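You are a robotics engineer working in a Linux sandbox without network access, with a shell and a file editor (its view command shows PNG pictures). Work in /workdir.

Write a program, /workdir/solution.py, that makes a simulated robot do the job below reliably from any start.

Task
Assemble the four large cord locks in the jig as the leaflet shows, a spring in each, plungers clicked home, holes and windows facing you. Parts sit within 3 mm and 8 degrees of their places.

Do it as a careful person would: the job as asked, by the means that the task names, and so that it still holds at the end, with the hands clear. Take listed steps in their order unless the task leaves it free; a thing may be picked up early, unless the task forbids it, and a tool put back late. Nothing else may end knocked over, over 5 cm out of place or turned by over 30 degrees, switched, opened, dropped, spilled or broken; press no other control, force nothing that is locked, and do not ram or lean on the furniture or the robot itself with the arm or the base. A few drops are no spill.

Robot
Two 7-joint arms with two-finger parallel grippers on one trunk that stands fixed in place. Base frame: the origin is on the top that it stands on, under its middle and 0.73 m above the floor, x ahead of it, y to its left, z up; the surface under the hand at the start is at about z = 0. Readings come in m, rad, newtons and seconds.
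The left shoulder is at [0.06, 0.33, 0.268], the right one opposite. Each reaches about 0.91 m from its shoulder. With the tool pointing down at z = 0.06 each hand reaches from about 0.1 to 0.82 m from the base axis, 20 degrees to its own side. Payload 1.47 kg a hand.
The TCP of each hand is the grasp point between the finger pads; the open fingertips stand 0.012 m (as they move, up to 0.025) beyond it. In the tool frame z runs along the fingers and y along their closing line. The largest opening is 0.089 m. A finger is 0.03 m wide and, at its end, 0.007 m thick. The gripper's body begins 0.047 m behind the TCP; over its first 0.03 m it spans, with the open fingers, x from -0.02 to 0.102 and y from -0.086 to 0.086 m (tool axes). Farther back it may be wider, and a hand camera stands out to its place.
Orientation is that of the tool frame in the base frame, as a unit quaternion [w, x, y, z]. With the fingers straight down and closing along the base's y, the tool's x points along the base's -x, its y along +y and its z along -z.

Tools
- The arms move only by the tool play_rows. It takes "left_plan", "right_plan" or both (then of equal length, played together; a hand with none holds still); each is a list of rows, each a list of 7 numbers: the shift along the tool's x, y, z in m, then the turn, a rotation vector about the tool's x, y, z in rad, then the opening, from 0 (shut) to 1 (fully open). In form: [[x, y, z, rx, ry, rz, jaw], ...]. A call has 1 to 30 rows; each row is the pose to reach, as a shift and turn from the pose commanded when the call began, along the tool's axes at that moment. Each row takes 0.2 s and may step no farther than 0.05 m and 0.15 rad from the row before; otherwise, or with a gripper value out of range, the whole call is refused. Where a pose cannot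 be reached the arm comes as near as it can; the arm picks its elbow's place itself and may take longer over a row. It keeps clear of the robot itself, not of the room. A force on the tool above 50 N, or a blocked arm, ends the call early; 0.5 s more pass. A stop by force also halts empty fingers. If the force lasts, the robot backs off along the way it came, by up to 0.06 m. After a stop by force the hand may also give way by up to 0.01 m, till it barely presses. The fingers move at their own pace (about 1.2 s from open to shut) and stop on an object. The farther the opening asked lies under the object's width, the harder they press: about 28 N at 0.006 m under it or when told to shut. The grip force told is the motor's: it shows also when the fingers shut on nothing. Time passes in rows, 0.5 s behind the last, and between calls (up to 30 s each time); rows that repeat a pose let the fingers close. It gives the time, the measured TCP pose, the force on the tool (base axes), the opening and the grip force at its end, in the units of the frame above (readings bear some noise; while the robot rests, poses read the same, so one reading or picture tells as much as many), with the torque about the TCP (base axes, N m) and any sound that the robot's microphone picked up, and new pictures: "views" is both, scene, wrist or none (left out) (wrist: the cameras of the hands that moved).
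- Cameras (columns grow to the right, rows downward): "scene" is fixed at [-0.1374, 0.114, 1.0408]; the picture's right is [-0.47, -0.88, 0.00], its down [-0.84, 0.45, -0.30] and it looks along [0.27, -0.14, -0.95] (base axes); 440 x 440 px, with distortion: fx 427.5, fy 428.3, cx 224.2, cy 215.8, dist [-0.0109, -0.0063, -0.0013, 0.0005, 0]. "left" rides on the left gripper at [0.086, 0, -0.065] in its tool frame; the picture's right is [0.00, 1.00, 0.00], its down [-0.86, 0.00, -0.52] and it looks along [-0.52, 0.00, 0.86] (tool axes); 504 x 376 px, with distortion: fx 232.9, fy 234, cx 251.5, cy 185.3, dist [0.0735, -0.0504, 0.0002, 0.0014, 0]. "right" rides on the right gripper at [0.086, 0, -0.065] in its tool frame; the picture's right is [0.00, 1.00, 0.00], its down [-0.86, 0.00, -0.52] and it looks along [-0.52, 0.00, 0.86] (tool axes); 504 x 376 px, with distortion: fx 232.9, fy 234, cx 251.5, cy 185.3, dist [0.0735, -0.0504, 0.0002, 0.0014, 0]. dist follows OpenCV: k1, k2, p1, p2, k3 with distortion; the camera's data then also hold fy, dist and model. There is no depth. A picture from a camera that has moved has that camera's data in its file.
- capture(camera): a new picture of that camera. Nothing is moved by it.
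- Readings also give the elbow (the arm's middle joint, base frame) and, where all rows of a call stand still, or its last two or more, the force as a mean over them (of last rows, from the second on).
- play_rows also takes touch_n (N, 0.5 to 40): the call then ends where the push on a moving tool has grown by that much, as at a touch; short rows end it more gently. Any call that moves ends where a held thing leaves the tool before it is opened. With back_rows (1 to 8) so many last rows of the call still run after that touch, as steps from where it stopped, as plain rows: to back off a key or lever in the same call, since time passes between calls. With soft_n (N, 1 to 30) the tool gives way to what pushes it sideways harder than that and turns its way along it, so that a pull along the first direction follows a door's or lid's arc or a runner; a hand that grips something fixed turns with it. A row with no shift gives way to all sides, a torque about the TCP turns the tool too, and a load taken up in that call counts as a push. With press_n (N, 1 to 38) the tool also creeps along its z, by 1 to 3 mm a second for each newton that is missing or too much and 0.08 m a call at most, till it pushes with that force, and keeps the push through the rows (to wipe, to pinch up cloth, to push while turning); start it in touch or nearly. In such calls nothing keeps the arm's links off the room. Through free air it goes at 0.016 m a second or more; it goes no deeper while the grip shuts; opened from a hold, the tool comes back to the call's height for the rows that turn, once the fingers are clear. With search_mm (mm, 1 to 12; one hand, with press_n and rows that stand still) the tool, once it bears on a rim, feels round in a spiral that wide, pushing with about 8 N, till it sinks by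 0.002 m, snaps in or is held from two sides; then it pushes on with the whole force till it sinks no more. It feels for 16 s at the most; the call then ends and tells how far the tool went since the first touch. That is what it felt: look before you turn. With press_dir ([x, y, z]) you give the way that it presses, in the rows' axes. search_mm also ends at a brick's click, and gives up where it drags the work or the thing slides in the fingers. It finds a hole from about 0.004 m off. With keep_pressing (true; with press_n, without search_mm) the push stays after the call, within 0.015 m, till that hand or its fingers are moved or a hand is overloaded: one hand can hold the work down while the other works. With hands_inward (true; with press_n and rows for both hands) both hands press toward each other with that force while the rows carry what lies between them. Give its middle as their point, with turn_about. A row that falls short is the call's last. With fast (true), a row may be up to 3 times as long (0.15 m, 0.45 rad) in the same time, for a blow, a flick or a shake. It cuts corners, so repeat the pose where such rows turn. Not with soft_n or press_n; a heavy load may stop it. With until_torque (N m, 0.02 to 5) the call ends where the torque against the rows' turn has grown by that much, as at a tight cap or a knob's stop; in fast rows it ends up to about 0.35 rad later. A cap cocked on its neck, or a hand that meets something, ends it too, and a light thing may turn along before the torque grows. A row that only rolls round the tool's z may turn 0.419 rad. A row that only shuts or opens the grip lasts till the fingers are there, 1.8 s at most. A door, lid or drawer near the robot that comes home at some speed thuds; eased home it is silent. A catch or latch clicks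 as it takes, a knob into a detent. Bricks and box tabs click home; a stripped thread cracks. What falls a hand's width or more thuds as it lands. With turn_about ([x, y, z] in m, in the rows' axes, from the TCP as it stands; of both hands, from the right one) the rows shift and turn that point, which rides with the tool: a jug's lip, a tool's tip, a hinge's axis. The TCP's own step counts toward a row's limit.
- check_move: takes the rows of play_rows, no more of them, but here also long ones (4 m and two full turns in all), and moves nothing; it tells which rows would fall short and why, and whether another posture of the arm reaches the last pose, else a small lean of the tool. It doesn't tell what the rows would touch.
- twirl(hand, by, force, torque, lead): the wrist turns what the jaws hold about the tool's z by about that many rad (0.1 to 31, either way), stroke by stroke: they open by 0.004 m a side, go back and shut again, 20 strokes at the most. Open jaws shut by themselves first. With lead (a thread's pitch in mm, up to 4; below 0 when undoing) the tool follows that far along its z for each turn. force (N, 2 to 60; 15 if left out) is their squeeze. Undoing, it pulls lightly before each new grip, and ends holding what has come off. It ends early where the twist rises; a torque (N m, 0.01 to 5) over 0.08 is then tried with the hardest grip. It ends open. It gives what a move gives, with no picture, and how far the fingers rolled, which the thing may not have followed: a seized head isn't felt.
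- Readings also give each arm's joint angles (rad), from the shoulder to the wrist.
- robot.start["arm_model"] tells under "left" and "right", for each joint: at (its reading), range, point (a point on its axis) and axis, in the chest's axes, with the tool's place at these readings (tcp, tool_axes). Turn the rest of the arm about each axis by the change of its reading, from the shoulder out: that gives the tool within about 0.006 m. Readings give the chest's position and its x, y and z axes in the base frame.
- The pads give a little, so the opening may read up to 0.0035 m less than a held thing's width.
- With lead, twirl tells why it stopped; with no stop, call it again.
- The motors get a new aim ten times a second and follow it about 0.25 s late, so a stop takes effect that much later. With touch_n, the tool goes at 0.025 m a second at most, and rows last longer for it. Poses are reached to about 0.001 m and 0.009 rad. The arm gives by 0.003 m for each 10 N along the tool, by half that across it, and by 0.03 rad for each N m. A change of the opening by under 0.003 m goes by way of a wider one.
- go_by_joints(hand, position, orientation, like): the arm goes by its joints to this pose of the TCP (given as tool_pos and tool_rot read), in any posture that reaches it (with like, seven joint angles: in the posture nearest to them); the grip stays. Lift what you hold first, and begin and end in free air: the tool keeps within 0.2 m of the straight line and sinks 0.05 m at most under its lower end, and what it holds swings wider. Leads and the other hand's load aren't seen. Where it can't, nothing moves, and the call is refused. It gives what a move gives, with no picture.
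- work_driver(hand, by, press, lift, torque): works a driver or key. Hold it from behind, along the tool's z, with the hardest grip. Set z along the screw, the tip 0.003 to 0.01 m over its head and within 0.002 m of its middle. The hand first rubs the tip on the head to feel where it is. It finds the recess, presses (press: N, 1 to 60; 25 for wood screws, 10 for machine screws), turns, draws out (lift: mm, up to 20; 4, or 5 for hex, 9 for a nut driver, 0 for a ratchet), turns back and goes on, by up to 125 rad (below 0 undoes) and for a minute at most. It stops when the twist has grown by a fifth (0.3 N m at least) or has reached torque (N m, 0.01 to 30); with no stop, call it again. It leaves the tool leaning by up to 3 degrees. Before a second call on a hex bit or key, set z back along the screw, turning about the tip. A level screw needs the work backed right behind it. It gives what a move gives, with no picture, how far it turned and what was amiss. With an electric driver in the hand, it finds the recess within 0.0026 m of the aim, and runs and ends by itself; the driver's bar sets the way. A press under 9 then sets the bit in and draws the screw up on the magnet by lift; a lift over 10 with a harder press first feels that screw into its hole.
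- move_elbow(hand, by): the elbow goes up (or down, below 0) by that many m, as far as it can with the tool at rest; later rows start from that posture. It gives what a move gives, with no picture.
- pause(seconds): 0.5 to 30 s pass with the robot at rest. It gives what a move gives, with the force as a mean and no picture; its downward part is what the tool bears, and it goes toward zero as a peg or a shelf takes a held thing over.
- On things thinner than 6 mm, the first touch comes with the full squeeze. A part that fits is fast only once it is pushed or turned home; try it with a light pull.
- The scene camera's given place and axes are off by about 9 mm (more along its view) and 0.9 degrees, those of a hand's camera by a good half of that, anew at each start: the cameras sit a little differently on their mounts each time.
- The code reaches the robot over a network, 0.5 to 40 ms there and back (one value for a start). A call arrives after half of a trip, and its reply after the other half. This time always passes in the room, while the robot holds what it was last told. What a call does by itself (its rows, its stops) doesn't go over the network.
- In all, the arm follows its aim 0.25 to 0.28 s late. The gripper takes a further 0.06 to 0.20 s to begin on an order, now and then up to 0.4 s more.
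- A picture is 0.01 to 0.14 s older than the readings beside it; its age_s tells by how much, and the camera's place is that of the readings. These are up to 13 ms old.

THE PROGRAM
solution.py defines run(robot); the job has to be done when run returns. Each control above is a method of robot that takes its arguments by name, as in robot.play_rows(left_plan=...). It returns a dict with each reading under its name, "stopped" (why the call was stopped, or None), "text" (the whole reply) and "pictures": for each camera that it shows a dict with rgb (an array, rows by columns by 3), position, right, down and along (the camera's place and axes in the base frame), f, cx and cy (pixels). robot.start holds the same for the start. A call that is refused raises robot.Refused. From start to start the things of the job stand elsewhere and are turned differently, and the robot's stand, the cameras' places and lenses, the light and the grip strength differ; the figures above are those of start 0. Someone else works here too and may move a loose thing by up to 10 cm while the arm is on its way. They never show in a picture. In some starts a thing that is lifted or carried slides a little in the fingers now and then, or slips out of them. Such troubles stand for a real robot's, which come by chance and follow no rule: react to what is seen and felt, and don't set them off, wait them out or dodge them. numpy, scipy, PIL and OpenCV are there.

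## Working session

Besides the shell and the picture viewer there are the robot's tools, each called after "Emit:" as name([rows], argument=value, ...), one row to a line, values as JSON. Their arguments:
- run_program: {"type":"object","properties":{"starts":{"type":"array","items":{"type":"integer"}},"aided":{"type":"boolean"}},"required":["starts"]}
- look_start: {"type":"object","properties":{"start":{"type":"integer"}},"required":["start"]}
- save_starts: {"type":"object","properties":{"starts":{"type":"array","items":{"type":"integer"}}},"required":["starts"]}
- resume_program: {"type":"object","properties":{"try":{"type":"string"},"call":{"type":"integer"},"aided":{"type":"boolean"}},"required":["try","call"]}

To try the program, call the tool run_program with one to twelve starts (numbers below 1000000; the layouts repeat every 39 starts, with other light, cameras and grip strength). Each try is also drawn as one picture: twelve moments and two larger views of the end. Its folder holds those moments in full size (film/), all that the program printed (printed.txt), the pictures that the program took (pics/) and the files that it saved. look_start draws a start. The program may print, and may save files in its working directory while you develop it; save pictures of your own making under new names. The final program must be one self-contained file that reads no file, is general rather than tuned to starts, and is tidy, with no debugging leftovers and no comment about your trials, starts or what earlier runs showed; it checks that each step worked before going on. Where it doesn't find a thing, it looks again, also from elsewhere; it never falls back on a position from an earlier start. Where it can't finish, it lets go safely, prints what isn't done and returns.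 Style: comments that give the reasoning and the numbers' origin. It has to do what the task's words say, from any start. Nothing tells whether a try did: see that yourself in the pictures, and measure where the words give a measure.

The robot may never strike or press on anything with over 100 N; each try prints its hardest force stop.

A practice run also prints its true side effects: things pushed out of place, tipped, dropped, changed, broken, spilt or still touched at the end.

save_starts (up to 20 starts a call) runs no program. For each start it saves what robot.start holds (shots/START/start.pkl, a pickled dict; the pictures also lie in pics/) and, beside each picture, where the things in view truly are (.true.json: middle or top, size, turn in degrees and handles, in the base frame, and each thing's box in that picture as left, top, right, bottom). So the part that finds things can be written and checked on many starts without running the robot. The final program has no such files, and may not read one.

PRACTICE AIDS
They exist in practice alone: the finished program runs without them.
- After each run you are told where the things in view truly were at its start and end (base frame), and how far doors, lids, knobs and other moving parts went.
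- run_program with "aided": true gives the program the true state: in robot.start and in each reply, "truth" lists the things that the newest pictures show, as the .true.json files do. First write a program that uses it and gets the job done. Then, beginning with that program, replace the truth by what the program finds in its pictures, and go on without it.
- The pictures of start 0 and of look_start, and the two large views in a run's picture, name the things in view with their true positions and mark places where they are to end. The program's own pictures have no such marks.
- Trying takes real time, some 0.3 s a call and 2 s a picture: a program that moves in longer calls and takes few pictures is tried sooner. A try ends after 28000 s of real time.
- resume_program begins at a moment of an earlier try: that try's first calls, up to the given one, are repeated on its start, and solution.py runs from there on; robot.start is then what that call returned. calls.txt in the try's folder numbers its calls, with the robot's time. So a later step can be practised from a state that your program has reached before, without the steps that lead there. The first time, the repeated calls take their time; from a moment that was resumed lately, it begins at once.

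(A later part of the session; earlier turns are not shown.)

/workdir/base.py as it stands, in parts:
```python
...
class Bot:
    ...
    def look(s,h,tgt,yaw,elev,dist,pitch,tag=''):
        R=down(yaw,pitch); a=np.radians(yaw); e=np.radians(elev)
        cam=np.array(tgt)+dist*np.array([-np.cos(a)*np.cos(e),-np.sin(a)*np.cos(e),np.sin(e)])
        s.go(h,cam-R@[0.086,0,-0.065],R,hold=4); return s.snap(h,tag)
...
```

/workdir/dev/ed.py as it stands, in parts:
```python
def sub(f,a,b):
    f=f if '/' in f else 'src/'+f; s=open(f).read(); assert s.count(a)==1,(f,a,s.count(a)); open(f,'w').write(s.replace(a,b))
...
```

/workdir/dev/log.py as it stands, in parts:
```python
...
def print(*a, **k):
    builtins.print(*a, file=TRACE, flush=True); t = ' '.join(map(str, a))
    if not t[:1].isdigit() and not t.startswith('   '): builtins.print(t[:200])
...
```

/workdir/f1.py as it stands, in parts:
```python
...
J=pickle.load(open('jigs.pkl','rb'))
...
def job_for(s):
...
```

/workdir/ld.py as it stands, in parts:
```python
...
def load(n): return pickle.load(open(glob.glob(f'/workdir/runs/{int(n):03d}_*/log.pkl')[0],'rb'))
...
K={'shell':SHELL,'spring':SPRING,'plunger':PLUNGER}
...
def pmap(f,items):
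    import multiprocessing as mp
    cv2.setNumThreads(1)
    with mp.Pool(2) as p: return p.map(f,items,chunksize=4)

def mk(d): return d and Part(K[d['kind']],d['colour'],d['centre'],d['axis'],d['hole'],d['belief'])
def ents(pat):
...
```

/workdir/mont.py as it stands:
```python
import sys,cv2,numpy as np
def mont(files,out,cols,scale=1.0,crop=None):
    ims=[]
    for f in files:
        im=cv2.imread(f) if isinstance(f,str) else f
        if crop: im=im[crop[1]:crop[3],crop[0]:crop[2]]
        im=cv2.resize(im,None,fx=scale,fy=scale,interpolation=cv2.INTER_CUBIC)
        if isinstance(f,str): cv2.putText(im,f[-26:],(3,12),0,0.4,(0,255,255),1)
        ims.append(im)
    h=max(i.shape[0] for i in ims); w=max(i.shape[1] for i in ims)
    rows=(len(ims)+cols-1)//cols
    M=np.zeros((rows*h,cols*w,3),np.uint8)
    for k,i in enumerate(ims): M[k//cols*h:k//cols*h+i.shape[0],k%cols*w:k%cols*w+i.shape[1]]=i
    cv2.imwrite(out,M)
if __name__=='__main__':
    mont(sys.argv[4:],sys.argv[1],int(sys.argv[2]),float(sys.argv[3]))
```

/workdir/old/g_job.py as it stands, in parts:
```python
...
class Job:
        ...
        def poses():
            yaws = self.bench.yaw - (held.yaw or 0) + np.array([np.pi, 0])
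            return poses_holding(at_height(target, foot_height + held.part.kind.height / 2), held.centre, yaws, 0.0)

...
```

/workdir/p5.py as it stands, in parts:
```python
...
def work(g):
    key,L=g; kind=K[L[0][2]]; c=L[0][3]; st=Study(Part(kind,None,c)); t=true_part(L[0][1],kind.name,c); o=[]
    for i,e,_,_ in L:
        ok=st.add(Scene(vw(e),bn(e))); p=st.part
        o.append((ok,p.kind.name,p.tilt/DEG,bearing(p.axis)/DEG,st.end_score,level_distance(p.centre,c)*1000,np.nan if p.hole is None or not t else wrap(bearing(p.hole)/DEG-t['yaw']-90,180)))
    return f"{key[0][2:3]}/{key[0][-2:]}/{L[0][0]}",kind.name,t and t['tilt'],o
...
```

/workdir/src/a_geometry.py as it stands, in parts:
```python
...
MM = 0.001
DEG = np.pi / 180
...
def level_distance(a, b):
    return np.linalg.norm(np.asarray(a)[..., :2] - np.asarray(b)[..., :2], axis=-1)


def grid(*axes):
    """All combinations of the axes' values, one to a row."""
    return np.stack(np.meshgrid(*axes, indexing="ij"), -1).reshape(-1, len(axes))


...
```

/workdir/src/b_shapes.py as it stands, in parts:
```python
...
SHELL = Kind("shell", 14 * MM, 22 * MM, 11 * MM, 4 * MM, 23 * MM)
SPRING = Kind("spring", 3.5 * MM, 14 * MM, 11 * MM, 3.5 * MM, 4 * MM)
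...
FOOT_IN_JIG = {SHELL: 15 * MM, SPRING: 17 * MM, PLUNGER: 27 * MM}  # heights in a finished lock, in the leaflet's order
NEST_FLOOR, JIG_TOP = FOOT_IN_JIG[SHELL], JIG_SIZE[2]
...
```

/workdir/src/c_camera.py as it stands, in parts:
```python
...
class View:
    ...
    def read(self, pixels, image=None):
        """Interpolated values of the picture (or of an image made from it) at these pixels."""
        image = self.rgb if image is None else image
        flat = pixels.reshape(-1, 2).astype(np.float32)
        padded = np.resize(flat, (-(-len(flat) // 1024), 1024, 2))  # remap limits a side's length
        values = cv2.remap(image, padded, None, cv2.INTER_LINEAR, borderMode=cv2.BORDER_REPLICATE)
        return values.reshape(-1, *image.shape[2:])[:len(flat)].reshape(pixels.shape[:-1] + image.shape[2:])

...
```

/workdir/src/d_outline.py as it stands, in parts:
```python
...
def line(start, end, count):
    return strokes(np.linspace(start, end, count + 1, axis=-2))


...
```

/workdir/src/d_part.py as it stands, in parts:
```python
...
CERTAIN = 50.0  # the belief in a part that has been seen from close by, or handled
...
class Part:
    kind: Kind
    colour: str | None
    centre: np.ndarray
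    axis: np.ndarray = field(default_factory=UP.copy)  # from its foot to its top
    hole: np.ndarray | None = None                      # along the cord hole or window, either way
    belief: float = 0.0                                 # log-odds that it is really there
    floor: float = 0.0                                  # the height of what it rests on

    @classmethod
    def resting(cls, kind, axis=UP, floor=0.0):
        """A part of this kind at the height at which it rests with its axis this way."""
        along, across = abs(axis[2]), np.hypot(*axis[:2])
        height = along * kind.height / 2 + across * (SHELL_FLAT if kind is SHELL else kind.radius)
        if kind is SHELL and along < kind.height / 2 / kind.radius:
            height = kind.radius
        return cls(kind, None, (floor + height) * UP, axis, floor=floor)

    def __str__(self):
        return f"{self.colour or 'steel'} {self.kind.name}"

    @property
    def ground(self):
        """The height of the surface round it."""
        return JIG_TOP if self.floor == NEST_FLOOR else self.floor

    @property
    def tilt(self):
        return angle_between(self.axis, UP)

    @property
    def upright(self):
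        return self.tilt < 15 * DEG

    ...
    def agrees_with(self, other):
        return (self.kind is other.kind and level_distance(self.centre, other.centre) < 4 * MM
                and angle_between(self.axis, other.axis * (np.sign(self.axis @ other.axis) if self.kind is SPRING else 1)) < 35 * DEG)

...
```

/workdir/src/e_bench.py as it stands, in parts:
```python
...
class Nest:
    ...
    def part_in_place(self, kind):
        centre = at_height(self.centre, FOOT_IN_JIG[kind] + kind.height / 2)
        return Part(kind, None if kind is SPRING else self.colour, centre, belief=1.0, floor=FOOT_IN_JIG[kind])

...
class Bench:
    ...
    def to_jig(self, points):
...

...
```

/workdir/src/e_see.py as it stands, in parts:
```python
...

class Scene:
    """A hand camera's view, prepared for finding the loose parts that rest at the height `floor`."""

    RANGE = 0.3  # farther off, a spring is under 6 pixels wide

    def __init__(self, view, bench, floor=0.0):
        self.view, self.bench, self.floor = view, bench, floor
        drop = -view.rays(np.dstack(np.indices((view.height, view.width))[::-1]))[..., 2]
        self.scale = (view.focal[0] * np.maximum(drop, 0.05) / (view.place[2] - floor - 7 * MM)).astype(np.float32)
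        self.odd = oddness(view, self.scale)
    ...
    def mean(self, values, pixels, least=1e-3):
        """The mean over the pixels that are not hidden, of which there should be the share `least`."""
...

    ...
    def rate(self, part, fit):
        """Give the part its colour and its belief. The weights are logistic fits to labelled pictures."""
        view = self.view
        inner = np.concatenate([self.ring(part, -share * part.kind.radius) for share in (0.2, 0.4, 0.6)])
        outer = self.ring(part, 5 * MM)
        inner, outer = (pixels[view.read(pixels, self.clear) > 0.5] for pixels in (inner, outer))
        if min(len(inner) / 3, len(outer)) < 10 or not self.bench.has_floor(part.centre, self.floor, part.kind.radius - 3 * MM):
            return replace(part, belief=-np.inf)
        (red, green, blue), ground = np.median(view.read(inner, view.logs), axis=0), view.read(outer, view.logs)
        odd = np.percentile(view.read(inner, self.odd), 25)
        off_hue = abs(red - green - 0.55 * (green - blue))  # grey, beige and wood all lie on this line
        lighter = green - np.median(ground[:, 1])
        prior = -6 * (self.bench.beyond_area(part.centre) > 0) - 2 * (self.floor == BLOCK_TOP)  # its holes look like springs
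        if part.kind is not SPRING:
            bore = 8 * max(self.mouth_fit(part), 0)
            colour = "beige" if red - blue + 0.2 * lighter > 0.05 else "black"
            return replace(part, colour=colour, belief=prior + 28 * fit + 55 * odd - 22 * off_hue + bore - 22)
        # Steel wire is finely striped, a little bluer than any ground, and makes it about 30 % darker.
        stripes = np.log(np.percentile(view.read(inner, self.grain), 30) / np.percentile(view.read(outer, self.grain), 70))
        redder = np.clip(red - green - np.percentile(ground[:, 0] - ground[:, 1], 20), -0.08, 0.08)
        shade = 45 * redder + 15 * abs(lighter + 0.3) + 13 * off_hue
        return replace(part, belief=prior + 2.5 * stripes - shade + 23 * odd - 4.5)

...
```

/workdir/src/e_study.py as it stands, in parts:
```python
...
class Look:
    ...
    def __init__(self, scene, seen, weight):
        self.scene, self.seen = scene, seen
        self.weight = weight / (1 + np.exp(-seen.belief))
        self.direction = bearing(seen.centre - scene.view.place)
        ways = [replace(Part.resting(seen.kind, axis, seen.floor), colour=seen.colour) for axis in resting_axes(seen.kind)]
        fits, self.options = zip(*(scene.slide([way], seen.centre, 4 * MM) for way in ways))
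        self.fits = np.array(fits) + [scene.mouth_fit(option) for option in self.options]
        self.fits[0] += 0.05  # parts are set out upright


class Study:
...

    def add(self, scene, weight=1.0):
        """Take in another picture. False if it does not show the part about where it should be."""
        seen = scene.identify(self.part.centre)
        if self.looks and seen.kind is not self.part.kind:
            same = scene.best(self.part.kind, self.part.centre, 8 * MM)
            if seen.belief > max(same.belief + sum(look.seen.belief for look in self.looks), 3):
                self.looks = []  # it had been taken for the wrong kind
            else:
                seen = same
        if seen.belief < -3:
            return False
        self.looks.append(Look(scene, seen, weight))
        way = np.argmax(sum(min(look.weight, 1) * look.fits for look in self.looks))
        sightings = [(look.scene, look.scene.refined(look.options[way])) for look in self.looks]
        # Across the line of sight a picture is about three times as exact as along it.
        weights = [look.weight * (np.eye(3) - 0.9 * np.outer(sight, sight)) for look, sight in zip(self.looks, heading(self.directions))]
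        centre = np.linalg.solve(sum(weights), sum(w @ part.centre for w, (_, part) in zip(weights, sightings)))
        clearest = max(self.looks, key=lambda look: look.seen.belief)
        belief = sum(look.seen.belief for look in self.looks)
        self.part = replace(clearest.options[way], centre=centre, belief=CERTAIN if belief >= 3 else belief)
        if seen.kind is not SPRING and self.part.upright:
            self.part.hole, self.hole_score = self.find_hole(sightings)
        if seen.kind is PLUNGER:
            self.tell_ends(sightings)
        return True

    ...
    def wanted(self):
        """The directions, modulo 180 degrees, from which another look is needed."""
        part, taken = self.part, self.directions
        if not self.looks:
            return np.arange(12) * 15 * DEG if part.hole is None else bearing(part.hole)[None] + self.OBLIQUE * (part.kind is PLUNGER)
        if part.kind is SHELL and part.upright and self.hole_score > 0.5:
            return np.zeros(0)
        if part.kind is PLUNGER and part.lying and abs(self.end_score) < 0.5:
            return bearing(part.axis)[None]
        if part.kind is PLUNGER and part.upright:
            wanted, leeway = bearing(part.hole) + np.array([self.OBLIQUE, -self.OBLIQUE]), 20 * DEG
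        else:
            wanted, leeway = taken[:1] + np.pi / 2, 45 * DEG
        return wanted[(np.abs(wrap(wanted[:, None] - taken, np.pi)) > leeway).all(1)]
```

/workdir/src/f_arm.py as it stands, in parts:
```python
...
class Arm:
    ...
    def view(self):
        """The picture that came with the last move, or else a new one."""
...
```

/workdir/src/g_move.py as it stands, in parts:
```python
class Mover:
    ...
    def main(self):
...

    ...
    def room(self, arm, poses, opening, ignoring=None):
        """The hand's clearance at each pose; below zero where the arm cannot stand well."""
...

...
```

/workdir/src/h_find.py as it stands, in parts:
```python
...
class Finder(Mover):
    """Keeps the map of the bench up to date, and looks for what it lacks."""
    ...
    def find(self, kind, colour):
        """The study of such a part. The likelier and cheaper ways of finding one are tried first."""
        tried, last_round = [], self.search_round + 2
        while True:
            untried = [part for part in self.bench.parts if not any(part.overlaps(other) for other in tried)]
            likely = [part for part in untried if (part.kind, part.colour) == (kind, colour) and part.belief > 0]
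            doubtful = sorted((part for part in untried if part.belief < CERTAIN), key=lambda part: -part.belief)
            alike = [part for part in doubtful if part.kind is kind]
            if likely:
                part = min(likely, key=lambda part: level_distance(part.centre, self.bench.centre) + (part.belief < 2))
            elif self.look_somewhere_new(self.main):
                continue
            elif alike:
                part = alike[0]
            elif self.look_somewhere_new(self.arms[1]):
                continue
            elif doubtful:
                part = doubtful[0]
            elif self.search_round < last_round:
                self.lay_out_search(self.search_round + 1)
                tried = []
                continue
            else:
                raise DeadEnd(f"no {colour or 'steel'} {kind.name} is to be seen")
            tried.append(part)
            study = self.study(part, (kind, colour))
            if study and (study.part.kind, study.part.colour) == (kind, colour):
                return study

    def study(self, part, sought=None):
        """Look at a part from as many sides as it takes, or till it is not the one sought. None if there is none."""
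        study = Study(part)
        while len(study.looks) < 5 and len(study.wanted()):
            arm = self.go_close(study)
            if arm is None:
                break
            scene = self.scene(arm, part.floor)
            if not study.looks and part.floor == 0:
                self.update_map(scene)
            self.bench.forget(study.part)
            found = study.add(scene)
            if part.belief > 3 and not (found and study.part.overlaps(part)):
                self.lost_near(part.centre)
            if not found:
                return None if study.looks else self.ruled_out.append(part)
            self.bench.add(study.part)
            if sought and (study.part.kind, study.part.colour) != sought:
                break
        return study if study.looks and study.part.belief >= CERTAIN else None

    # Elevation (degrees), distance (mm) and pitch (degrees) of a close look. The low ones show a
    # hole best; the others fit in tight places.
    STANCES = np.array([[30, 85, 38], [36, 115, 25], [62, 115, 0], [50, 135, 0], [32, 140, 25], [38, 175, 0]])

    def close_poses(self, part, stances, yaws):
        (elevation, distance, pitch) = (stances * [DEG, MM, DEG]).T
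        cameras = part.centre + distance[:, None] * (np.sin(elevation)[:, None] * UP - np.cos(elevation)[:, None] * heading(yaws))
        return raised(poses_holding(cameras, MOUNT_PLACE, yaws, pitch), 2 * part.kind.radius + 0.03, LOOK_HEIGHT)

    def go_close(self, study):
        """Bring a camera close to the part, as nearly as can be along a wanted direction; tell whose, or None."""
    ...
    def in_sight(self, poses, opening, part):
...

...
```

```bash
cd /workdir; cat > j1.py <<'E'
import pickle,numpy as np,glob
np.set_printoptions(suppress=True,precision=2,linewidth=200)
for f in sorted(glob.glob('/workdir/runs/0[12][7890]_*/poses.pkl')):
    P=pickle.load(open(f,'rb')); J=np.array([p[2] for p in P if p[0]=='left'] or [np.zeros(7)]); R=np.array([p[2] for p in P if p[0]=='right'] or [np.zeros(7)])
    print(f.split('/')[-2],len(J),'max|j3|',np.abs(J[:,2]).max(),'n>1.6',(np.abs(J[:,2])>1.6).sum(),'n>1.2',(np.abs(J[:,2])>1.2).sum(),'| right',len(R),np.abs(R[:,2]).max())
E
python j1.py; python - <<'E'
import pickle
s=pickle.load(open('/workdir/shots/0/start.pkl','rb'))
for k,v in s['arm_model']['left'].items(): print(k,v)
E
cat /tmp/bash_jobs.1000/9c739393a603/stdout
```

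```text
017_start42 109 max|j3| 1.634 n>1.6 4 n>1.2 39 | right 7 0.494
017_start44 98 max|j3| 1.866 n>1.6 3 n>1.2 19 | right 6 0.372
017_start46 143 max|j3| 2.606 n>1.6 28 n>1.2 48 | right 1 0.408
017_start48 149 max|j3| 2.519 n>1.6 42 n>1.2 71 | right 1 0.52
018_start42 92 max|j3| 2.372 n>1.6 11 n>1.2 12 | right 14 2.29
018_start44 116 max|j3| 2.274 n>1.6 13 n>1.2 31 | right 1 0.354
018_start46 108 max|j3| 2.651 n>1.6 37 n>1.2 65 | right 1 0.41
018_start48 99 max|j3| 1.787 n>1.6 10 n>1.2 56 | right 3 0.522
018_start49 95 max|j3| 2.478 n>1.6 50 n>1.2 69 | right 6 0.686
018_start52 84 max|j3| 2.086 n>1.6 10 n>1.2 35 | right 4 0.499
019_start52 178 max|j3| 2.857 n>1.6 47 n>1.2 53 | right 31 1.215
019_start54 179 max|j3| 2.813 n>1.6 32 n>1.2 34 | right 20 0.918
019_start57 184 max|j3| 0.852 n>1.6 0 n>1.2 0 | right 6 0.506
019_start60 177 max|j3| 1.098 n>1.6 0 n>1.2 0 | right 6 0.524
019_start61 11 max|j3| 0.452 n>1.6 0 n>1.2 0 | right 159 1.253
019_start63 251 max|j3| 2.73 n>1.6 17 n>1.2 18 | right 9 2.349
020_start52 138 max|j3| 1.347 n>1.6 0 n>1.2 3 | right 1 0.567
020_start54 224 max|j3| 2.658 n>1.6 9 n>1.2 14 | right 11 0.806
020_start60 233 max|j3| 2.702 n>1.6 53 n>1.2 60 | right 15 1.18
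020_start63 124 max|j3| 1.066 n>1.6 0 n>1.2 0 | right 1 0.422
020_start64 166 max|j3| 0.977 n>1.6 0 n>1.2 0 | right 1 0.579
020_start65 207 max|j3| 2.843 n>1.6 72 n>1.2 77 | right 12 0.916
020_start66 248 max|j3| 2.854 n>1.6 50 n>1.2 54 | right 11 1.407
020_start67 244 max|j3| 1.093 n>1.6 0 n>1.2 0 | right 16 1.356
at [-1.36031, -0.39671, 0.90513, 2.16438, 0.32655, 1.24704, 2.53928]
range [[-3.05433, 3.05433], [-2.02458, 2.05949], [-3.05433, 3.05433], [-0.05236, 3.15905], [-3.05433, 3.05433], [-1.65806, 3.10669], [-3.05433, 3.05433]]
point [[0.06, 0.33, 0.0], [0.06, 0.33, 0.0], [0.0363, 0.2193, 0.2703], [0.083, 0.2399, 0.2828], [0.3839, 0.4165, 0.2435], [0.3839, 0.4165, 0.2435], [0.4466, 0.4596, 0.1465]]
axis [[0.0, 0.0, -1.0], [-0.9779, 0.2089, 0.0], [0.0807, 0.3779, -0.9223], [-0.4524, 0.8384, 0.3039], [-0.7814, -0.5369, 0.3181], [-0.5663, 0.8242, -0.0001], [-0.0001, 0.0001, 1.0]]
slides [False, False, False, False, False, False, False]
tcp [0.4466, 0.4595, -0.0033]
tool_axes [[-1.0, 0.0003, -0.0001], [0.0003, 1.0, -0.0001], [0.0001, -0.0001, -1.0]]
```

```bash
cd /workdir; cat f1.py; cat f4.py | head -40; cat /tmp/bash_jobs.1000/9c739393a603/std*
```

```text
# offline feasibility: for each layout and part, what kind of grasp is there?
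from ld import *
import json
J=pickle.load(open('jigs.pkl','rb'))
def layout(s):
    T={}
    for f in glob.glob(f'shots/{s}/pics/*.true.json'):
        d=json.load(open(f)); d=d if isinstance(d,list) else d.get('things',d)
        for t in d: T[(t['name'],tuple(t['centre']))]=t
    return list(T.values())
class R: pass
def job_for(s):
    r=R(); r.start=pickle.load(open(f'shots/{s}/start.pkl','rb')); j=Job(r); T=layout(s); c,y=J[s][:2]
    y=round(y/(45*DEG))*45*DEG
    for t in T:
        if t['name']=='spring block': c=at_height(t['centre'],0)-0.095*heading(y)
    j.bench=Bench(c,y); j.arms.sort(key=lambda a:level_distance(a.base,c)); j.cells=np.zeros((0,3)); j.unseen=np.zeros(0)
    for t in locks({'truth':T}):
        k=K[t['name'].split()[-1]]; j.bench.add(Part(k,None,np.array(t['centre']),hole=None if k is SPRING else heading((t['yaw']+90)*DEG),belief=50))
    return j
def work(s):
    j=job_for(s); o=[]; t=time.time()
    nest=min(j.bench.nests,key=lambda n:level_distance(n.centre,j.main.base))
    for p in list(j.bench.parts):
        g=j.jig_grasps(p,nest).poses
        if len(g): o.append(f"{g[0,4]/DEG:.0f}"); continue
        o.append(p.kind.name[:2]+('R' if len(j.relay_grasps(j.main,p).poses) else 'O' if len(j.relay_grasps(j.arms[1],p).poses) else 'XXX'))
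    sp=j.free_spots(); a=j.main
    spot,yaw=grid(np.arange(len(sp)),np.arange(36)*10*DEG).T; P=poses_holding(sp[spot.astype(int)]+0.008*UP,np.array([-.016,0,.022]),yaw,FLATTEST_PITCH); P=raised(P,.007,.0005)
    P=P[j.stands_well(a,P)&(j.bench.beyond_area(P[:,:3]-0.13*tool_axes(P)[...,2])<-.03)]; n=(j.room(a,P[:1000],.015)>.006).sum()
    return f"{s}: {' '.join(o)} spots {len(sp)} flat {n}/{len(P)} {time.time()-t:.0f}s"
if __name__=='__main__': print('\n'.join(pmap(work,range(39))))
from f1 import *
print('\n'.join(pmap(work,[5,6,8,10,15,16,17,18,19,20,31,34,37])))
```

```bash
cd /workdir; cat > f5.py <<'E'
# offline: which close-look stances are feasible for each part
from f1 import *
def feas(j,part,arm):
    opening=2*part.kind.radius+0.03
    o=grid(np.arange(len(j.STANCES)),np.arange(36)*10*DEG); st,y=j.STANCES[o[:,0].astype(int)],o[:,1]
    P=j.close_poses(part,st,y); g=(j.room(arm,P,opening)>6*MM)&j.in_sight(P,opening,part)
    return g.reshape(len(j.STANCES),36)
def work(s):
    j=job_for(s); o=[]
    for p in j.bench.parts:
        g=feas(j,p,j.main); d=g.any(0)
        if d.sum()<9: o.append(f"{p.kind.name[:2]}({p.centre[0]:.3f},{p.centre[1]:.3f}) r{level_distance(p.centre,j.main.base):.3f} dirs{d.sum()} {g.sum(1)} other{feas(j,p,j.arms[1]).any(0).sum()}")
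    return f"{s}: "+' | '.join(o) if o else ''
if __name__=='__main__':
    Finder.STANCES=np.vstack([Finder.STANCES,[[45,160,30],[40,200,25]]])
    print('\n'.join(x for x in pmap(work,range(39)) if x))
E
time python f5.py
```

```text
15: sp(0.227,0.405) r0.183 dirs7 [5 4 0 0 4 0 6 7] other4
33: pl(0.355,0.291) r0.298 dirs0 [0 0 0 0 0 0 0 0] other0
real	0m23.120s
user	0m26.062s
sys	0m3.271s
```

```bash
cd /workdir; cat /tmp/bash_jobs.1000/9c739393a603/std*; python - <<'E'
from f1 import *
j=job_for(33); print(j.bench.centre,J[33][:2]); print(j.bench.to_jig(np.array([0.355,0.291,0])))
E
cat > c2.py <<'E'
from ld import *
R=pickle.load(open('col.pkl','rb'))
for e in R:
    e['m']=np.median(e['inner'],0); e['g']=np.median(e['outer'],0); e['warm']=e['m'][0]-e['m'][2]; e['light']=e['m'][1]-e['g'][1]
G={}
for e in R: G.setdefault((e['run'],e['kind'],tuple(np.round(e['c'],3)),e['floor']),[]).append(e)
if __name__=='__main__':
    im=np.full((900,1400,3),255,'u1')
    for k,(x0,fl) in enumerate(((0,0.0),(700,NEST_FLOOR))):
        for e in R:
            if e['floor']!=fl: continue
            x=int(x0+250+e['warm']*500); y=int(300-e['light']*280)
            cv2.circle(im,(x,y),1,(255,0,0) if e['kind']=='shell' else (0,0,255),-1)
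        cv2.line(im,(x0+250,0),(x0+250,900),(0,0,0)); cv2.line(im,(x0,300),(x0+700,300),(0,0,0))
        cv2.line(im,(int(x0+250+(0.05-0.2*1)*500),20),(int(x0+250+(0.05+0.2*2)*500),860),(0,160,0))
    cv2.imwrite('v/a.png',im); print(len(G))
E
python c2.py
```

```text
real	11m25.979s
user	18m50.852s
sys	0m49.960s
2397
[0.3385 0.3725 0.    ] (array([0.3385, 0.3725, 0.    ]), np.float64(-0.017453292519943098))
[ 0.0165 -0.0815  0.    ]
296
```

View /workdir/v/a.png

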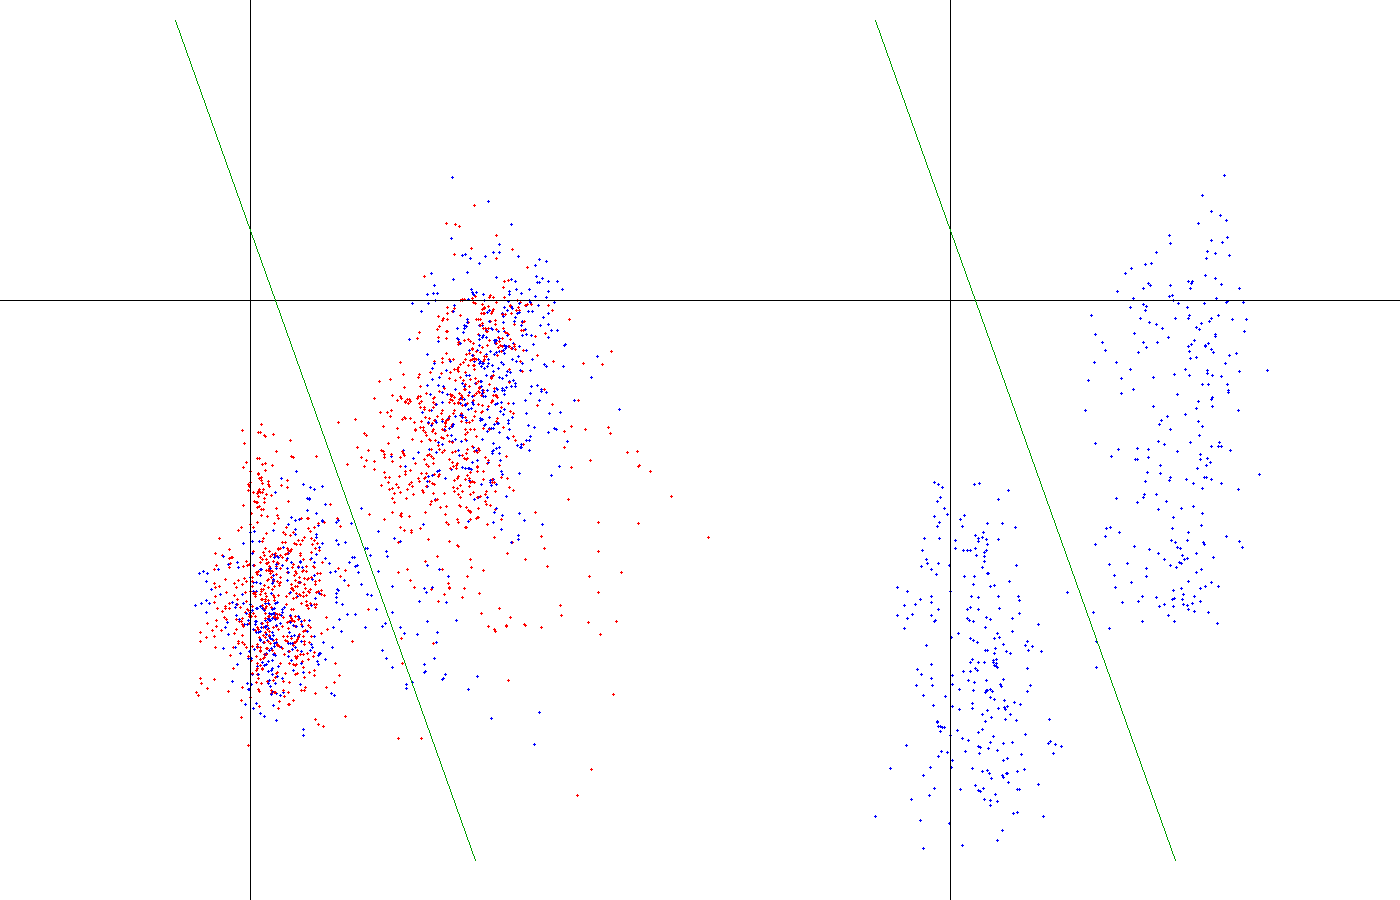

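```bash
cd /workdir; cat > c3.py <<'E'
from c2 import *
rows=[]
for k,L in G.items():
    if any(e['light']<-0.75 and e['warm']>0.2 for e in L) and k[3]==0:
        L=sorted(L,key=lambda e:e['light'])[:: max(1,len(L)//10)][:11]
        ims=[]
        for e in L:
            im=cv2.resize(e['crop'],(60,60)); cv2.putText(im,f"{e['warm']:.2f}",(1,10),0,0.35,(0,0,255),1); cv2.putText(im,f"{e['light']:.1f}",(1,57),0,0.35,(255,0,0),1); ims.append(im)
        head=np.full((60,60,3),255,'u1'); cv2.putText(head,k[0][1:3]+'/'+k[0][-2:],(1,20),0,0.45,(0,0,0),1); cv2.putText(head,k[1][:5],(1,40),0,0.45,(0,0,0),1)
        rows.append(np.hstack([head]+ims+[0*head]*(11-len(ims))))
print(len(rows)); rows=rows[::max(1,len(rows)//32+1)] if len(rows)>36 else rows
if len(rows)%2: rows.append(0*rows[0])
h=len(rows)//2; cv2.imwrite('v/a.png',np.hstack([np.vstack(rows[:h]),np.vstack(rows[h:])]))
E
python c3.py
```

```text
36
```

View /workdir/v/a.png

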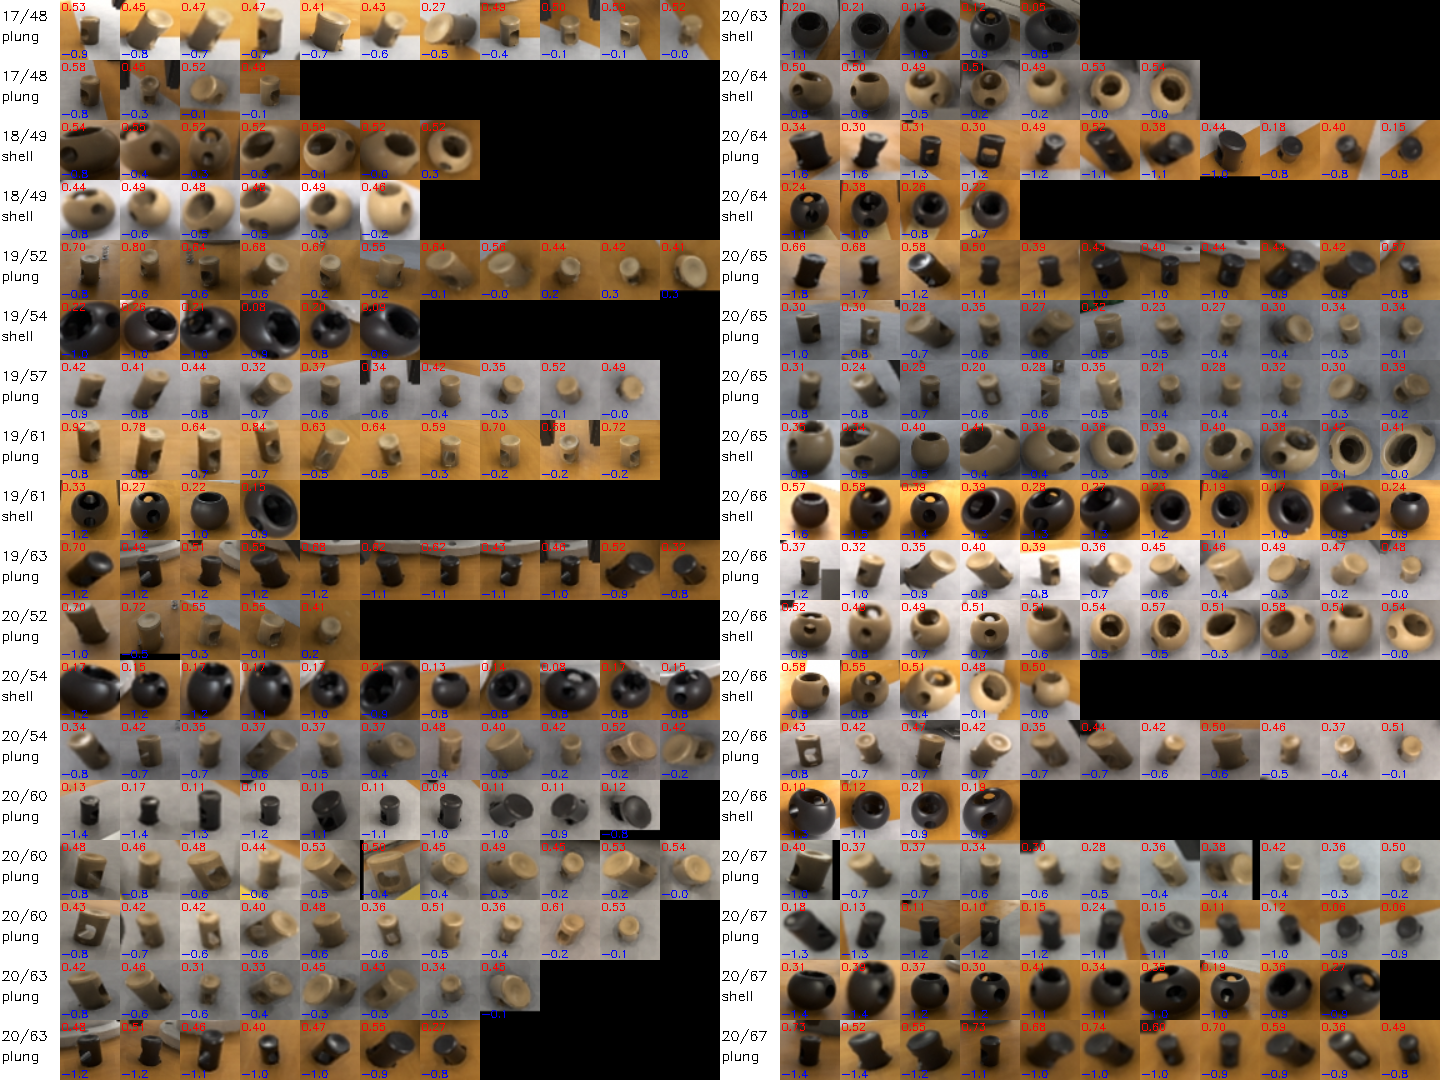

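```bash
cd /workdir; cat > c4.py <<'E'
from c2 import *
from scipy.optimize import minimize
for e in R:
    e['gw']=e['g'][0]-e['g'][2]; I=e['inner']; y=I[:,1]
    hi=I[(y>=np.percentile(y,55))&(y<=np.percentile(y,90))].mean(0); e['hw']=hi[0]-hi[2]; e['hl']=hi[1]-e['g'][1]; e['ha']=hi[1]; e['ga']=e['g'][1]
    e['ww']=e['whole'][0]-e['whole'][2]; e['wl']=e['whole'][1]
def score0(e): return e['warm']-0.35*e['gw']+0.45*e['light']+0.2
lab={k:np.mean([score0(e) for e in L]) for k,L in G.items()}
for k,L in G.items():
    for e in L: e['y']=lab[k]>0
def fit(names,S=R,show=True):
    X=np.array([[e[n] for n in names]+[1] for e in S]); y=np.array([2*e['y']-1 for e in S])
    w=minimize(lambda w:np.logaddexp(0,-y*(X@w)).sum()+0.003*w[:-1]@w[:-1],np.zeros(X.shape[1])).x; w/=abs(w[0]); m=y*(X@w)/np.linalg.norm(w[:-1])
    if show: print(names,w.round(2),'err',(m<0).sum(),'margin pct',np.percentile(m,[0,0.2,1,5,50]).round(3))
    return X@w
if __name__=='__main__':
    v=np.sort(list(lab.values())); print(v[np.abs(v)<0.25].round(2))
    for n in (['warm','light'],['warm','light','gw'],['hw','hl'],['hw','hl','gw'],['hw','hl','gw','ha'],['warm','light','gw','ga'],['hw','hl','gw','ga','ww','wl']): fit(n)
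    s=fit(['hw','hl','gw'],show=False); o=np.argsort(np.abs(s))[:60]; ims=[]
    for i in o:
        im=cv2.resize(R[i]['crop'],(80,80)); cv2.putText(im,f"{s[i]:.2f} {'be' if R[i]['y'] else 'bl'}",(1,10),0,0.35,(0,0,255),1); ims.append(im)
    cv2.imwrite('v/a.png',np.vstack([np.hstack(ims[i:i+15]) for i in range(0,60,15)]))
E
python c4.py
```

```text
[-0.25 -0.25 -0.24 -0.24 -0.24 -0.24 -0.24 -0.23 -0.23 -0.23 -0.23 -0.23 -0.22 -0.21 -0.21 -0.21 -0.21 -0.2  -0.2  -0.2  -0.19 -0.19 -0.19 -0.18 -0.18 -0.17 -0.17 -0.15 -0.14 -0.13 -0.13 -0.13 -0.12
 -0.11 -0.1  -0.1  -0.1  -0.1  -0.08 -0.08 -0.05  0.2   0.22  0.24  0.24]
['warm', 'light'] [1.   0.62 0.21] err 77 margin pct [-0.298 -0.264 -0.141  0.035  0.363]
['warm', 'light', 'gw'] [ 1.    0.35 -0.43  0.1 ] err 10 margin pct [-0.436 -0.013  0.031  0.099  0.265]
['hw', 'hl'] [ 1.    0.34 -0.08] err 26 margin pct [-0.287 -0.102 -0.004  0.118  0.316]
['hw', 'hl', 'gw'] [ 1.    0.3  -0.27 -0.02] err 5 margin pct [-0.337  0.011  0.081  0.138  0.289]
['hw', 'hl', 'gw', 'ha'] [ 1.    0.22 -0.26  0.28 -1.29] err 5 margin pct [-0.41   0.026  0.097  0.179  0.363]
['warm', 'light', 'gw', 'ga'] [ 1.    0.5  -0.4   0.29 -1.2 ] err 2 margin pct [-0.467  0.023  0.072  0.129  0.298]
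['hw', 'hl', 'gw', 'ga', 'ww', 'wl'] [ 1.    0.59 -0.16  0.44 -0.28 -0.49  0.41] err 2 margin pct [-0.323  0.058  0.112  0.177  0.321]
```

View /workdir/v/a.png

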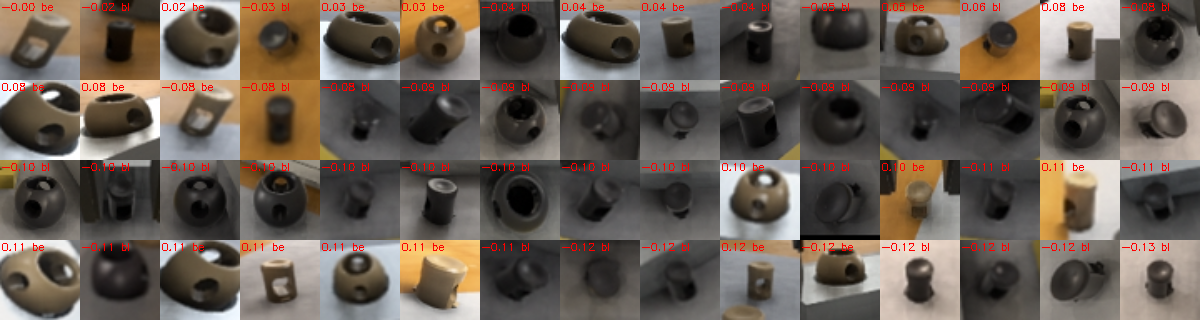

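```bash
cd /workdir; cat > c5.py <<'E'
from c4 import *
for e in R:
    O=e['outer']; e['gw25']=np.percentile(O[:,0]-O[:,2],25); e['gwm']=(O[:,0]-O[:,2]).mean()
    I=e['inner']; b=I[I[:,1]>=np.median(I[:,1])]; m=np.median(b,0); e['bw']=m[0]-m[2]; e['ba']=m[1]; e['gl25']=np.percentile(O[:,1],25)
for n in (['bw','ba','gw25'],['bw','ba','gw25','ga'],['bw','ba','gw25','gl25'],['bw','ba','gwm','gl25'],['warm','ba','gw25','gl25']): fit(n)
s=fit(['bw','ba','gw25','gl25'],show=False); y=np.array([2*e['y']-1 for e in R]); m=s*y
for i in np.argsort(m)[:12]: e=R[i]; print(e['run'],e['i'],e['kind'],e['floor'],round(e['d'],2),e['y'],round(s[i],2))
for fl in (0,NEST_FLOOR):
    for Y in (1,-1):
        for kk in ('shell','plunger'):
            k=[i for i,e in enumerate(R) if e['floor']==fl and y[i]==Y and e['kind']==kk and e['d']<0.16]
            if k: print(fl,Y,kk,len(k),np.percentile(m[k],[0,1,5,50]).round(2))
E
python c5.py
```

```text
['bw', 'ba', 'gw25'] [ 1.    0.37 -0.16 -1.87] err 5 margin pct [-0.367  0.006  0.089  0.161  0.335]
['bw', 'ba', 'gw25', 'ga'] [ 1.    0.42 -0.21 -0.16 -1.26] err 4 margin pct [-0.351  0.008  0.101  0.168  0.337]
['bw', 'ba', 'gw25', 'gl25'] [ 1.    0.41 -0.22 -0.18 -1.13] err 5 margin pct [-0.266  0.     0.103  0.165  0.333]
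['bw', 'ba', 'gwm', 'gl25'] [ 1.    0.41 -0.26 -0.2  -1.04] err 4 margin pct [-0.287  0.011  0.097  0.164  0.327]
['warm', 'ba', 'gw25', 'gl25'] [ 1.    0.7  -0.49 -0.25 -2.1 ] err 11 margin pct [-0.421 -0.019  0.055  0.141  0.355]
018_start44 58 shell 0.0 0.16 True -0.3
020_start64 51 plunger 0.0 0.13 False 0.29
018_start52 22 plunger 0.0 0.25 True -0.05
019_start52 23 shell 0.015 0.1 True -0.01
020_start65 161 plunger 0.0 0.13 True -0.01
020_start52 19 shell 0.015 0.1 True 0.0
020_start67 58 shell 0.015 0.17 False -0.01
020_start60 115 plunger 0.0 0.24 False -0.05
018_start52 17 plunger 0.0 0.14 True 0.07
020_start52 21 shell 0.015 0.29 True 0.07
020_start67 175 plunger 0.0 0.15 False -0.08
020_start54 91 shell 0.015 0.15 True 0.08
0 1 shell 169 [0.22 0.22 0.25 0.43]
0 1 plunger 169 [-0.01  0.1   0.15  0.38]
0 -1 shell 165 [0.13 0.15 0.19 0.34]
0 -1 plunger 209 [-0.29  0.11  0.17  0.32]
0.015 1 shell 110 [-0.01  0.01  0.17  0.4 ]
0.015 -1 shell 117 [0.18 0.24 0.26 0.35]
```

```bash
cd /workdir; python - <<'E'
import sys; sys.path.insert(0,'dev')
from ed import *
f='src/d_part.py'
sub(f,'''    colour: str | None
    centre''','''    centre''')
sub(f,'''    floor: float = 0.0                                  # the height of what it rests on
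''','''    floor: float = 0.0                                  # the height of what it rests on
    tone: float = 0.0                                   # above 0 for beige, below for black
''')
sub(f,"cls(kind, None, (floor","cls(kind, (floor")
sub(f,'''        return f"{self.colour or 'steel'} {self.kind.name}"
''','''        return f"{self.colour} {self.kind.name}"

    @property
    def colour(self):
        return "steel" if self.kind is SPRING else "beige" if self.tone > 0 else "black"
''')
sub(f,"return (self.kind is other.kind and level","return (str(self) == str(other) and level")
f='src/e_bench.py'
sub(f,'''Part(kind, None if kind is SPRING else self.colour, centre, belief=1.0, floor=FOOT_IN_JIG[kind])''','''Part(kind, centre, belief=1.0, floor=FOOT_IN_JIG[kind], tone=1.0 if self.colour == "beige" else -1.0)''')
f='src/e_see.py'
sub(f,'''        (red, green, blue), ground = np.median(view.read(inner, view.logs), axis=0), view.read(outer, view.logs)
''','''        body, ground = view.read(inner, view.logs), view.read(outer, view.logs)
        red, green, blue = np.median(body, axis=0)
''')
sub(f,'''        lighter = green - np.median(ground[:, 1])
''','')
sub(f,'''            colour = "beige" if red - blue + 0.2 * lighter > 0.05 else "black"
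            return replace(part, colour=colour, belief''','''            return replace(part, tone=tone(body, ground), belief''')
sub(f,"15 * abs(lighter + 0.3)","15 * abs(green - np.median(ground[:, 1]) + 0.3)")
sub(f,'''class Scene:
''','''def tone(body, ground):
    """About 0.35 for beige and -0.35 for black, from the log colours of a part and of the ground round it.

    Beige is warmer and lighter, but a glossy black part takes on some of the warmth of wood under it.
    """
    red, green, blue = np.median(body[body[:, 1] >= np.median(body[:, 1])], axis=0)
    warmth, light = np.percentile([ground[:, 0] - ground[:, 2], ground[:, 1]], 25, axis=1)
    return red - blue + 0.41 * green - 0.22 * warmth - 0.18 * light - 1.13


class Scene:
''')
f='src/e_study.py'
sub(f,"colour=seen.colour)","tone=seen.tone)")
sub(f,'''        self.part = replace(clearest.options[way], centre=centre, belief=CERTAIN if belief >= 3 else belief)
''','''        self.part = replace(clearest.options[way], centre=centre, belief=CERTAIN if belief >= 3 else belief,
                            tone=sum(look.seen.tone for look in self.looks))
''')
sub(f,'''    def add(self, scene''','''    @property
    def sure_of_colour(self):
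        return self.part.kind is SPRING or abs(self.part.tone) > 0.15

    def add(self, scene''')
sub(f,'''        if part.kind is SHELL and part.upright and self.hole''','''        if not self.sure_of_colour:
            return taken[-1:] + np.pi / 2
        if part.kind is SHELL and part.upright and self.hole''')
f='src/h_find.py'
sub(f,'''{colour or 'steel'} {kind.name} is''','''{colour} {kind.name} is''')
sub(f,"if sought and (study.part.kind","if sought and study.sure_of_colour and (study.part.kind")
sub(f,"[32, 140, 25], [38, 175, 0]])","[32, 140, 25], [45, 160, 30],\n                        [38, 175, 0], [40, 200, 25]])")
sub('ld.py',"Part(K[d['kind']],d['colour'],d['centre'],d['axis'],d['hole'],d['belief'])","Part(K[d['kind']],d['centre'],d['axis'],d['hole'],d['belief'],tone=1 if d['colour']=='beige' else -1)")
sub('f1.py',"Part(k,None,np","Part(k,np")
sub('p5.py',"Part(kind,None,c)","Part(kind,c)")
E
python ev.py 020_start63 | cut -c1-700 | head -14;  grep -n "not where it was" -B8 runs/020_start63/trace.txt | cut -c1-250 | head -20; grep -n "not where it was" -B8 runs/020_start66/trace.txt | cut -c1-250 | head -20
```

```text
P E c blsh(244.,384.6)b13.9 c blsh(241.9,385.9)b10.9 blsh(243.2,385.6)b16.7 21:GRIP(l246,386,32,-170,6  o 0.0276 g 16.3) 26:TAKE_TURN(l317,446,51,-170,6)
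 c blsh(312.9,445.1)b15.3 sl E sl sl c besh(398.9,567.2)b10.6 besh(398.7,567.9)b12.6 42:GRIP(l400,568,31,-133,0  o 0.0268 g 13.6) 47:TAKE_TURN(l315,394,49,180,-0)
 c besh(313.1,394.1)b12.3 c blsh(440.1,481.7)b13.3 NO 55:Setback: the black shell is not where it was.
 sl sl sl E sl c blsh(477.5,412.8)b13.4 c blsh(476.6,412.8)b8.1 E blsh(476.5,412.9)b9.8 74:GRIP(l476,415,32,118,-0  o 0.0268 g 13.7) 79:TAKE_TURN(l313,347,49,127,0)
 c blsh(312.7,344.1)b10.2 82:The shell in nest 3 does not sit right; taking it out again.
 sl E sl sl E sl E sl sl E sl sl E 103:Setback: the black shell cannot be gripped where it is.
 c blsh(313.3,344.1)b11.1 105:The shell in nest 3 does not sit right; taking it out again.
 105:Setback: the black shell cannot be gripped where it is.
 c blsh(312.6,344.1)b11.2 108:The shell in nest 3 does not sit right; taking it out again.
 108:Setback: the black shell cannot be gripped where it is.
 c blsh(312.6,344.1)b10.5 111:The shell in nest 3 does not sit right; taking it out again.
 111:Setback: the black shell cannot be gripped where it is.
 c blsh(312.6,344.1)b10.8 114:The shell in nest 3 does not sit right; taking it out again.
 114:Setback: the black shell cannot be gripped where it is.
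66-52 [232+5.5] take_turn/fetch/find/study/go_close t142 l 21 [410.7 481.9  52.5] [179.9   0.2] o 0.0583 g 0.1 F [0.4, -0.7, -0.7] 
67-     #16 shell [0.441, 0.482, 0.011] y-58 t0 
68-       update_map ssp0 bepl10 bepl7 ssp4 ssp6 bepl-2 ssp-3 bepl10 ssp5 ssp-1 ssp-1 ssp9 blsh19
69-       add seen black shell [440.1 481.7  11. ] b13.3 -> black shell [440.4 481.3  11. ] b50.0 y-58.1 hs0.81 es0.00
70-54 [244+5.1] take_turn/fetch/pick/hover t149 l 17 [431.4 481.9  77.2] [89.5  0.1] o 0.0365 g 0.1 F [1.2, 0.7, -0.2] 
71-55 [249+5.0] take_turn/fetch/pick/hover t153 l 16 [441.5 481.2  54.9] [41.8  0. ] o 0.0365 g 0.1 F [-1.5, 0.6, 0.3] 
72-     #17  
73-       add NOT SEEN
74:Setback: the black shell is not where it was.
595-       add seen beige shell [385.4 245.5  11. ] b2.0 -> beige shell [385.9 248.3  14. ] b2.0 axis[ 0.85 -0.49 -0.17] hs0.00 es0.00
596-418 [1875+7.6] take_turn/fetch/find/study/go_close t1164 l 28 [374.2 252.5  58.8] [161.5  25.3] o 0.0579 g 0.1 F [0.5, -0.5, 0.4] 
597-     #139 shell [0.392, 0.261, 0.011] y-17 t0 
598-       add seen beige shell [390.2 261.   11. ] b7.2 -> beige shell [390.1 259.7  11. ] b50.0 y4.8 hs0.31 es0.00
599-419 [1886+3.2] take_turn/fetch/pick/hover/raise_elbow move_elbow  [[0.146, 0.2716, 0.5469], [-0.0479, -0.2939, 0.5418]] t: 1167.2 left_tool_pos: [0.3742, 0.2524, 0.059] left_tool_rot: [-0.035, 0.963, -0.158, -0.216] left
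600-421 [1890+6.7] take_turn/fetch/pick/hover t1173 l 25 [390.2 259.2  55.6] [94.8  0.1] o 0.0357 g 0.0 F [-0.2, 0.1, -0.3] 
601-     #140 shell [0.392, 0.261, 0.011] y-17 t0 
602-       add NOT SEEN
603:Setback: the beige shell is not where it was.Traceback (most recent call last):
  File "<stdin>", line 62, in <module>
  File "/workdir/dev/ed.py", line 2, in sub
    f=f if '/' in f else 'src/'+f; s=open(f).read(); assert s.count(a)==1,(f,a,s.count(a)); open(f,'w').write(s.replace(a,b))
                                     ~~~~^^^
FileNotFoundError: [Errno 2] No such file or directory: 'src/ld.py'
```

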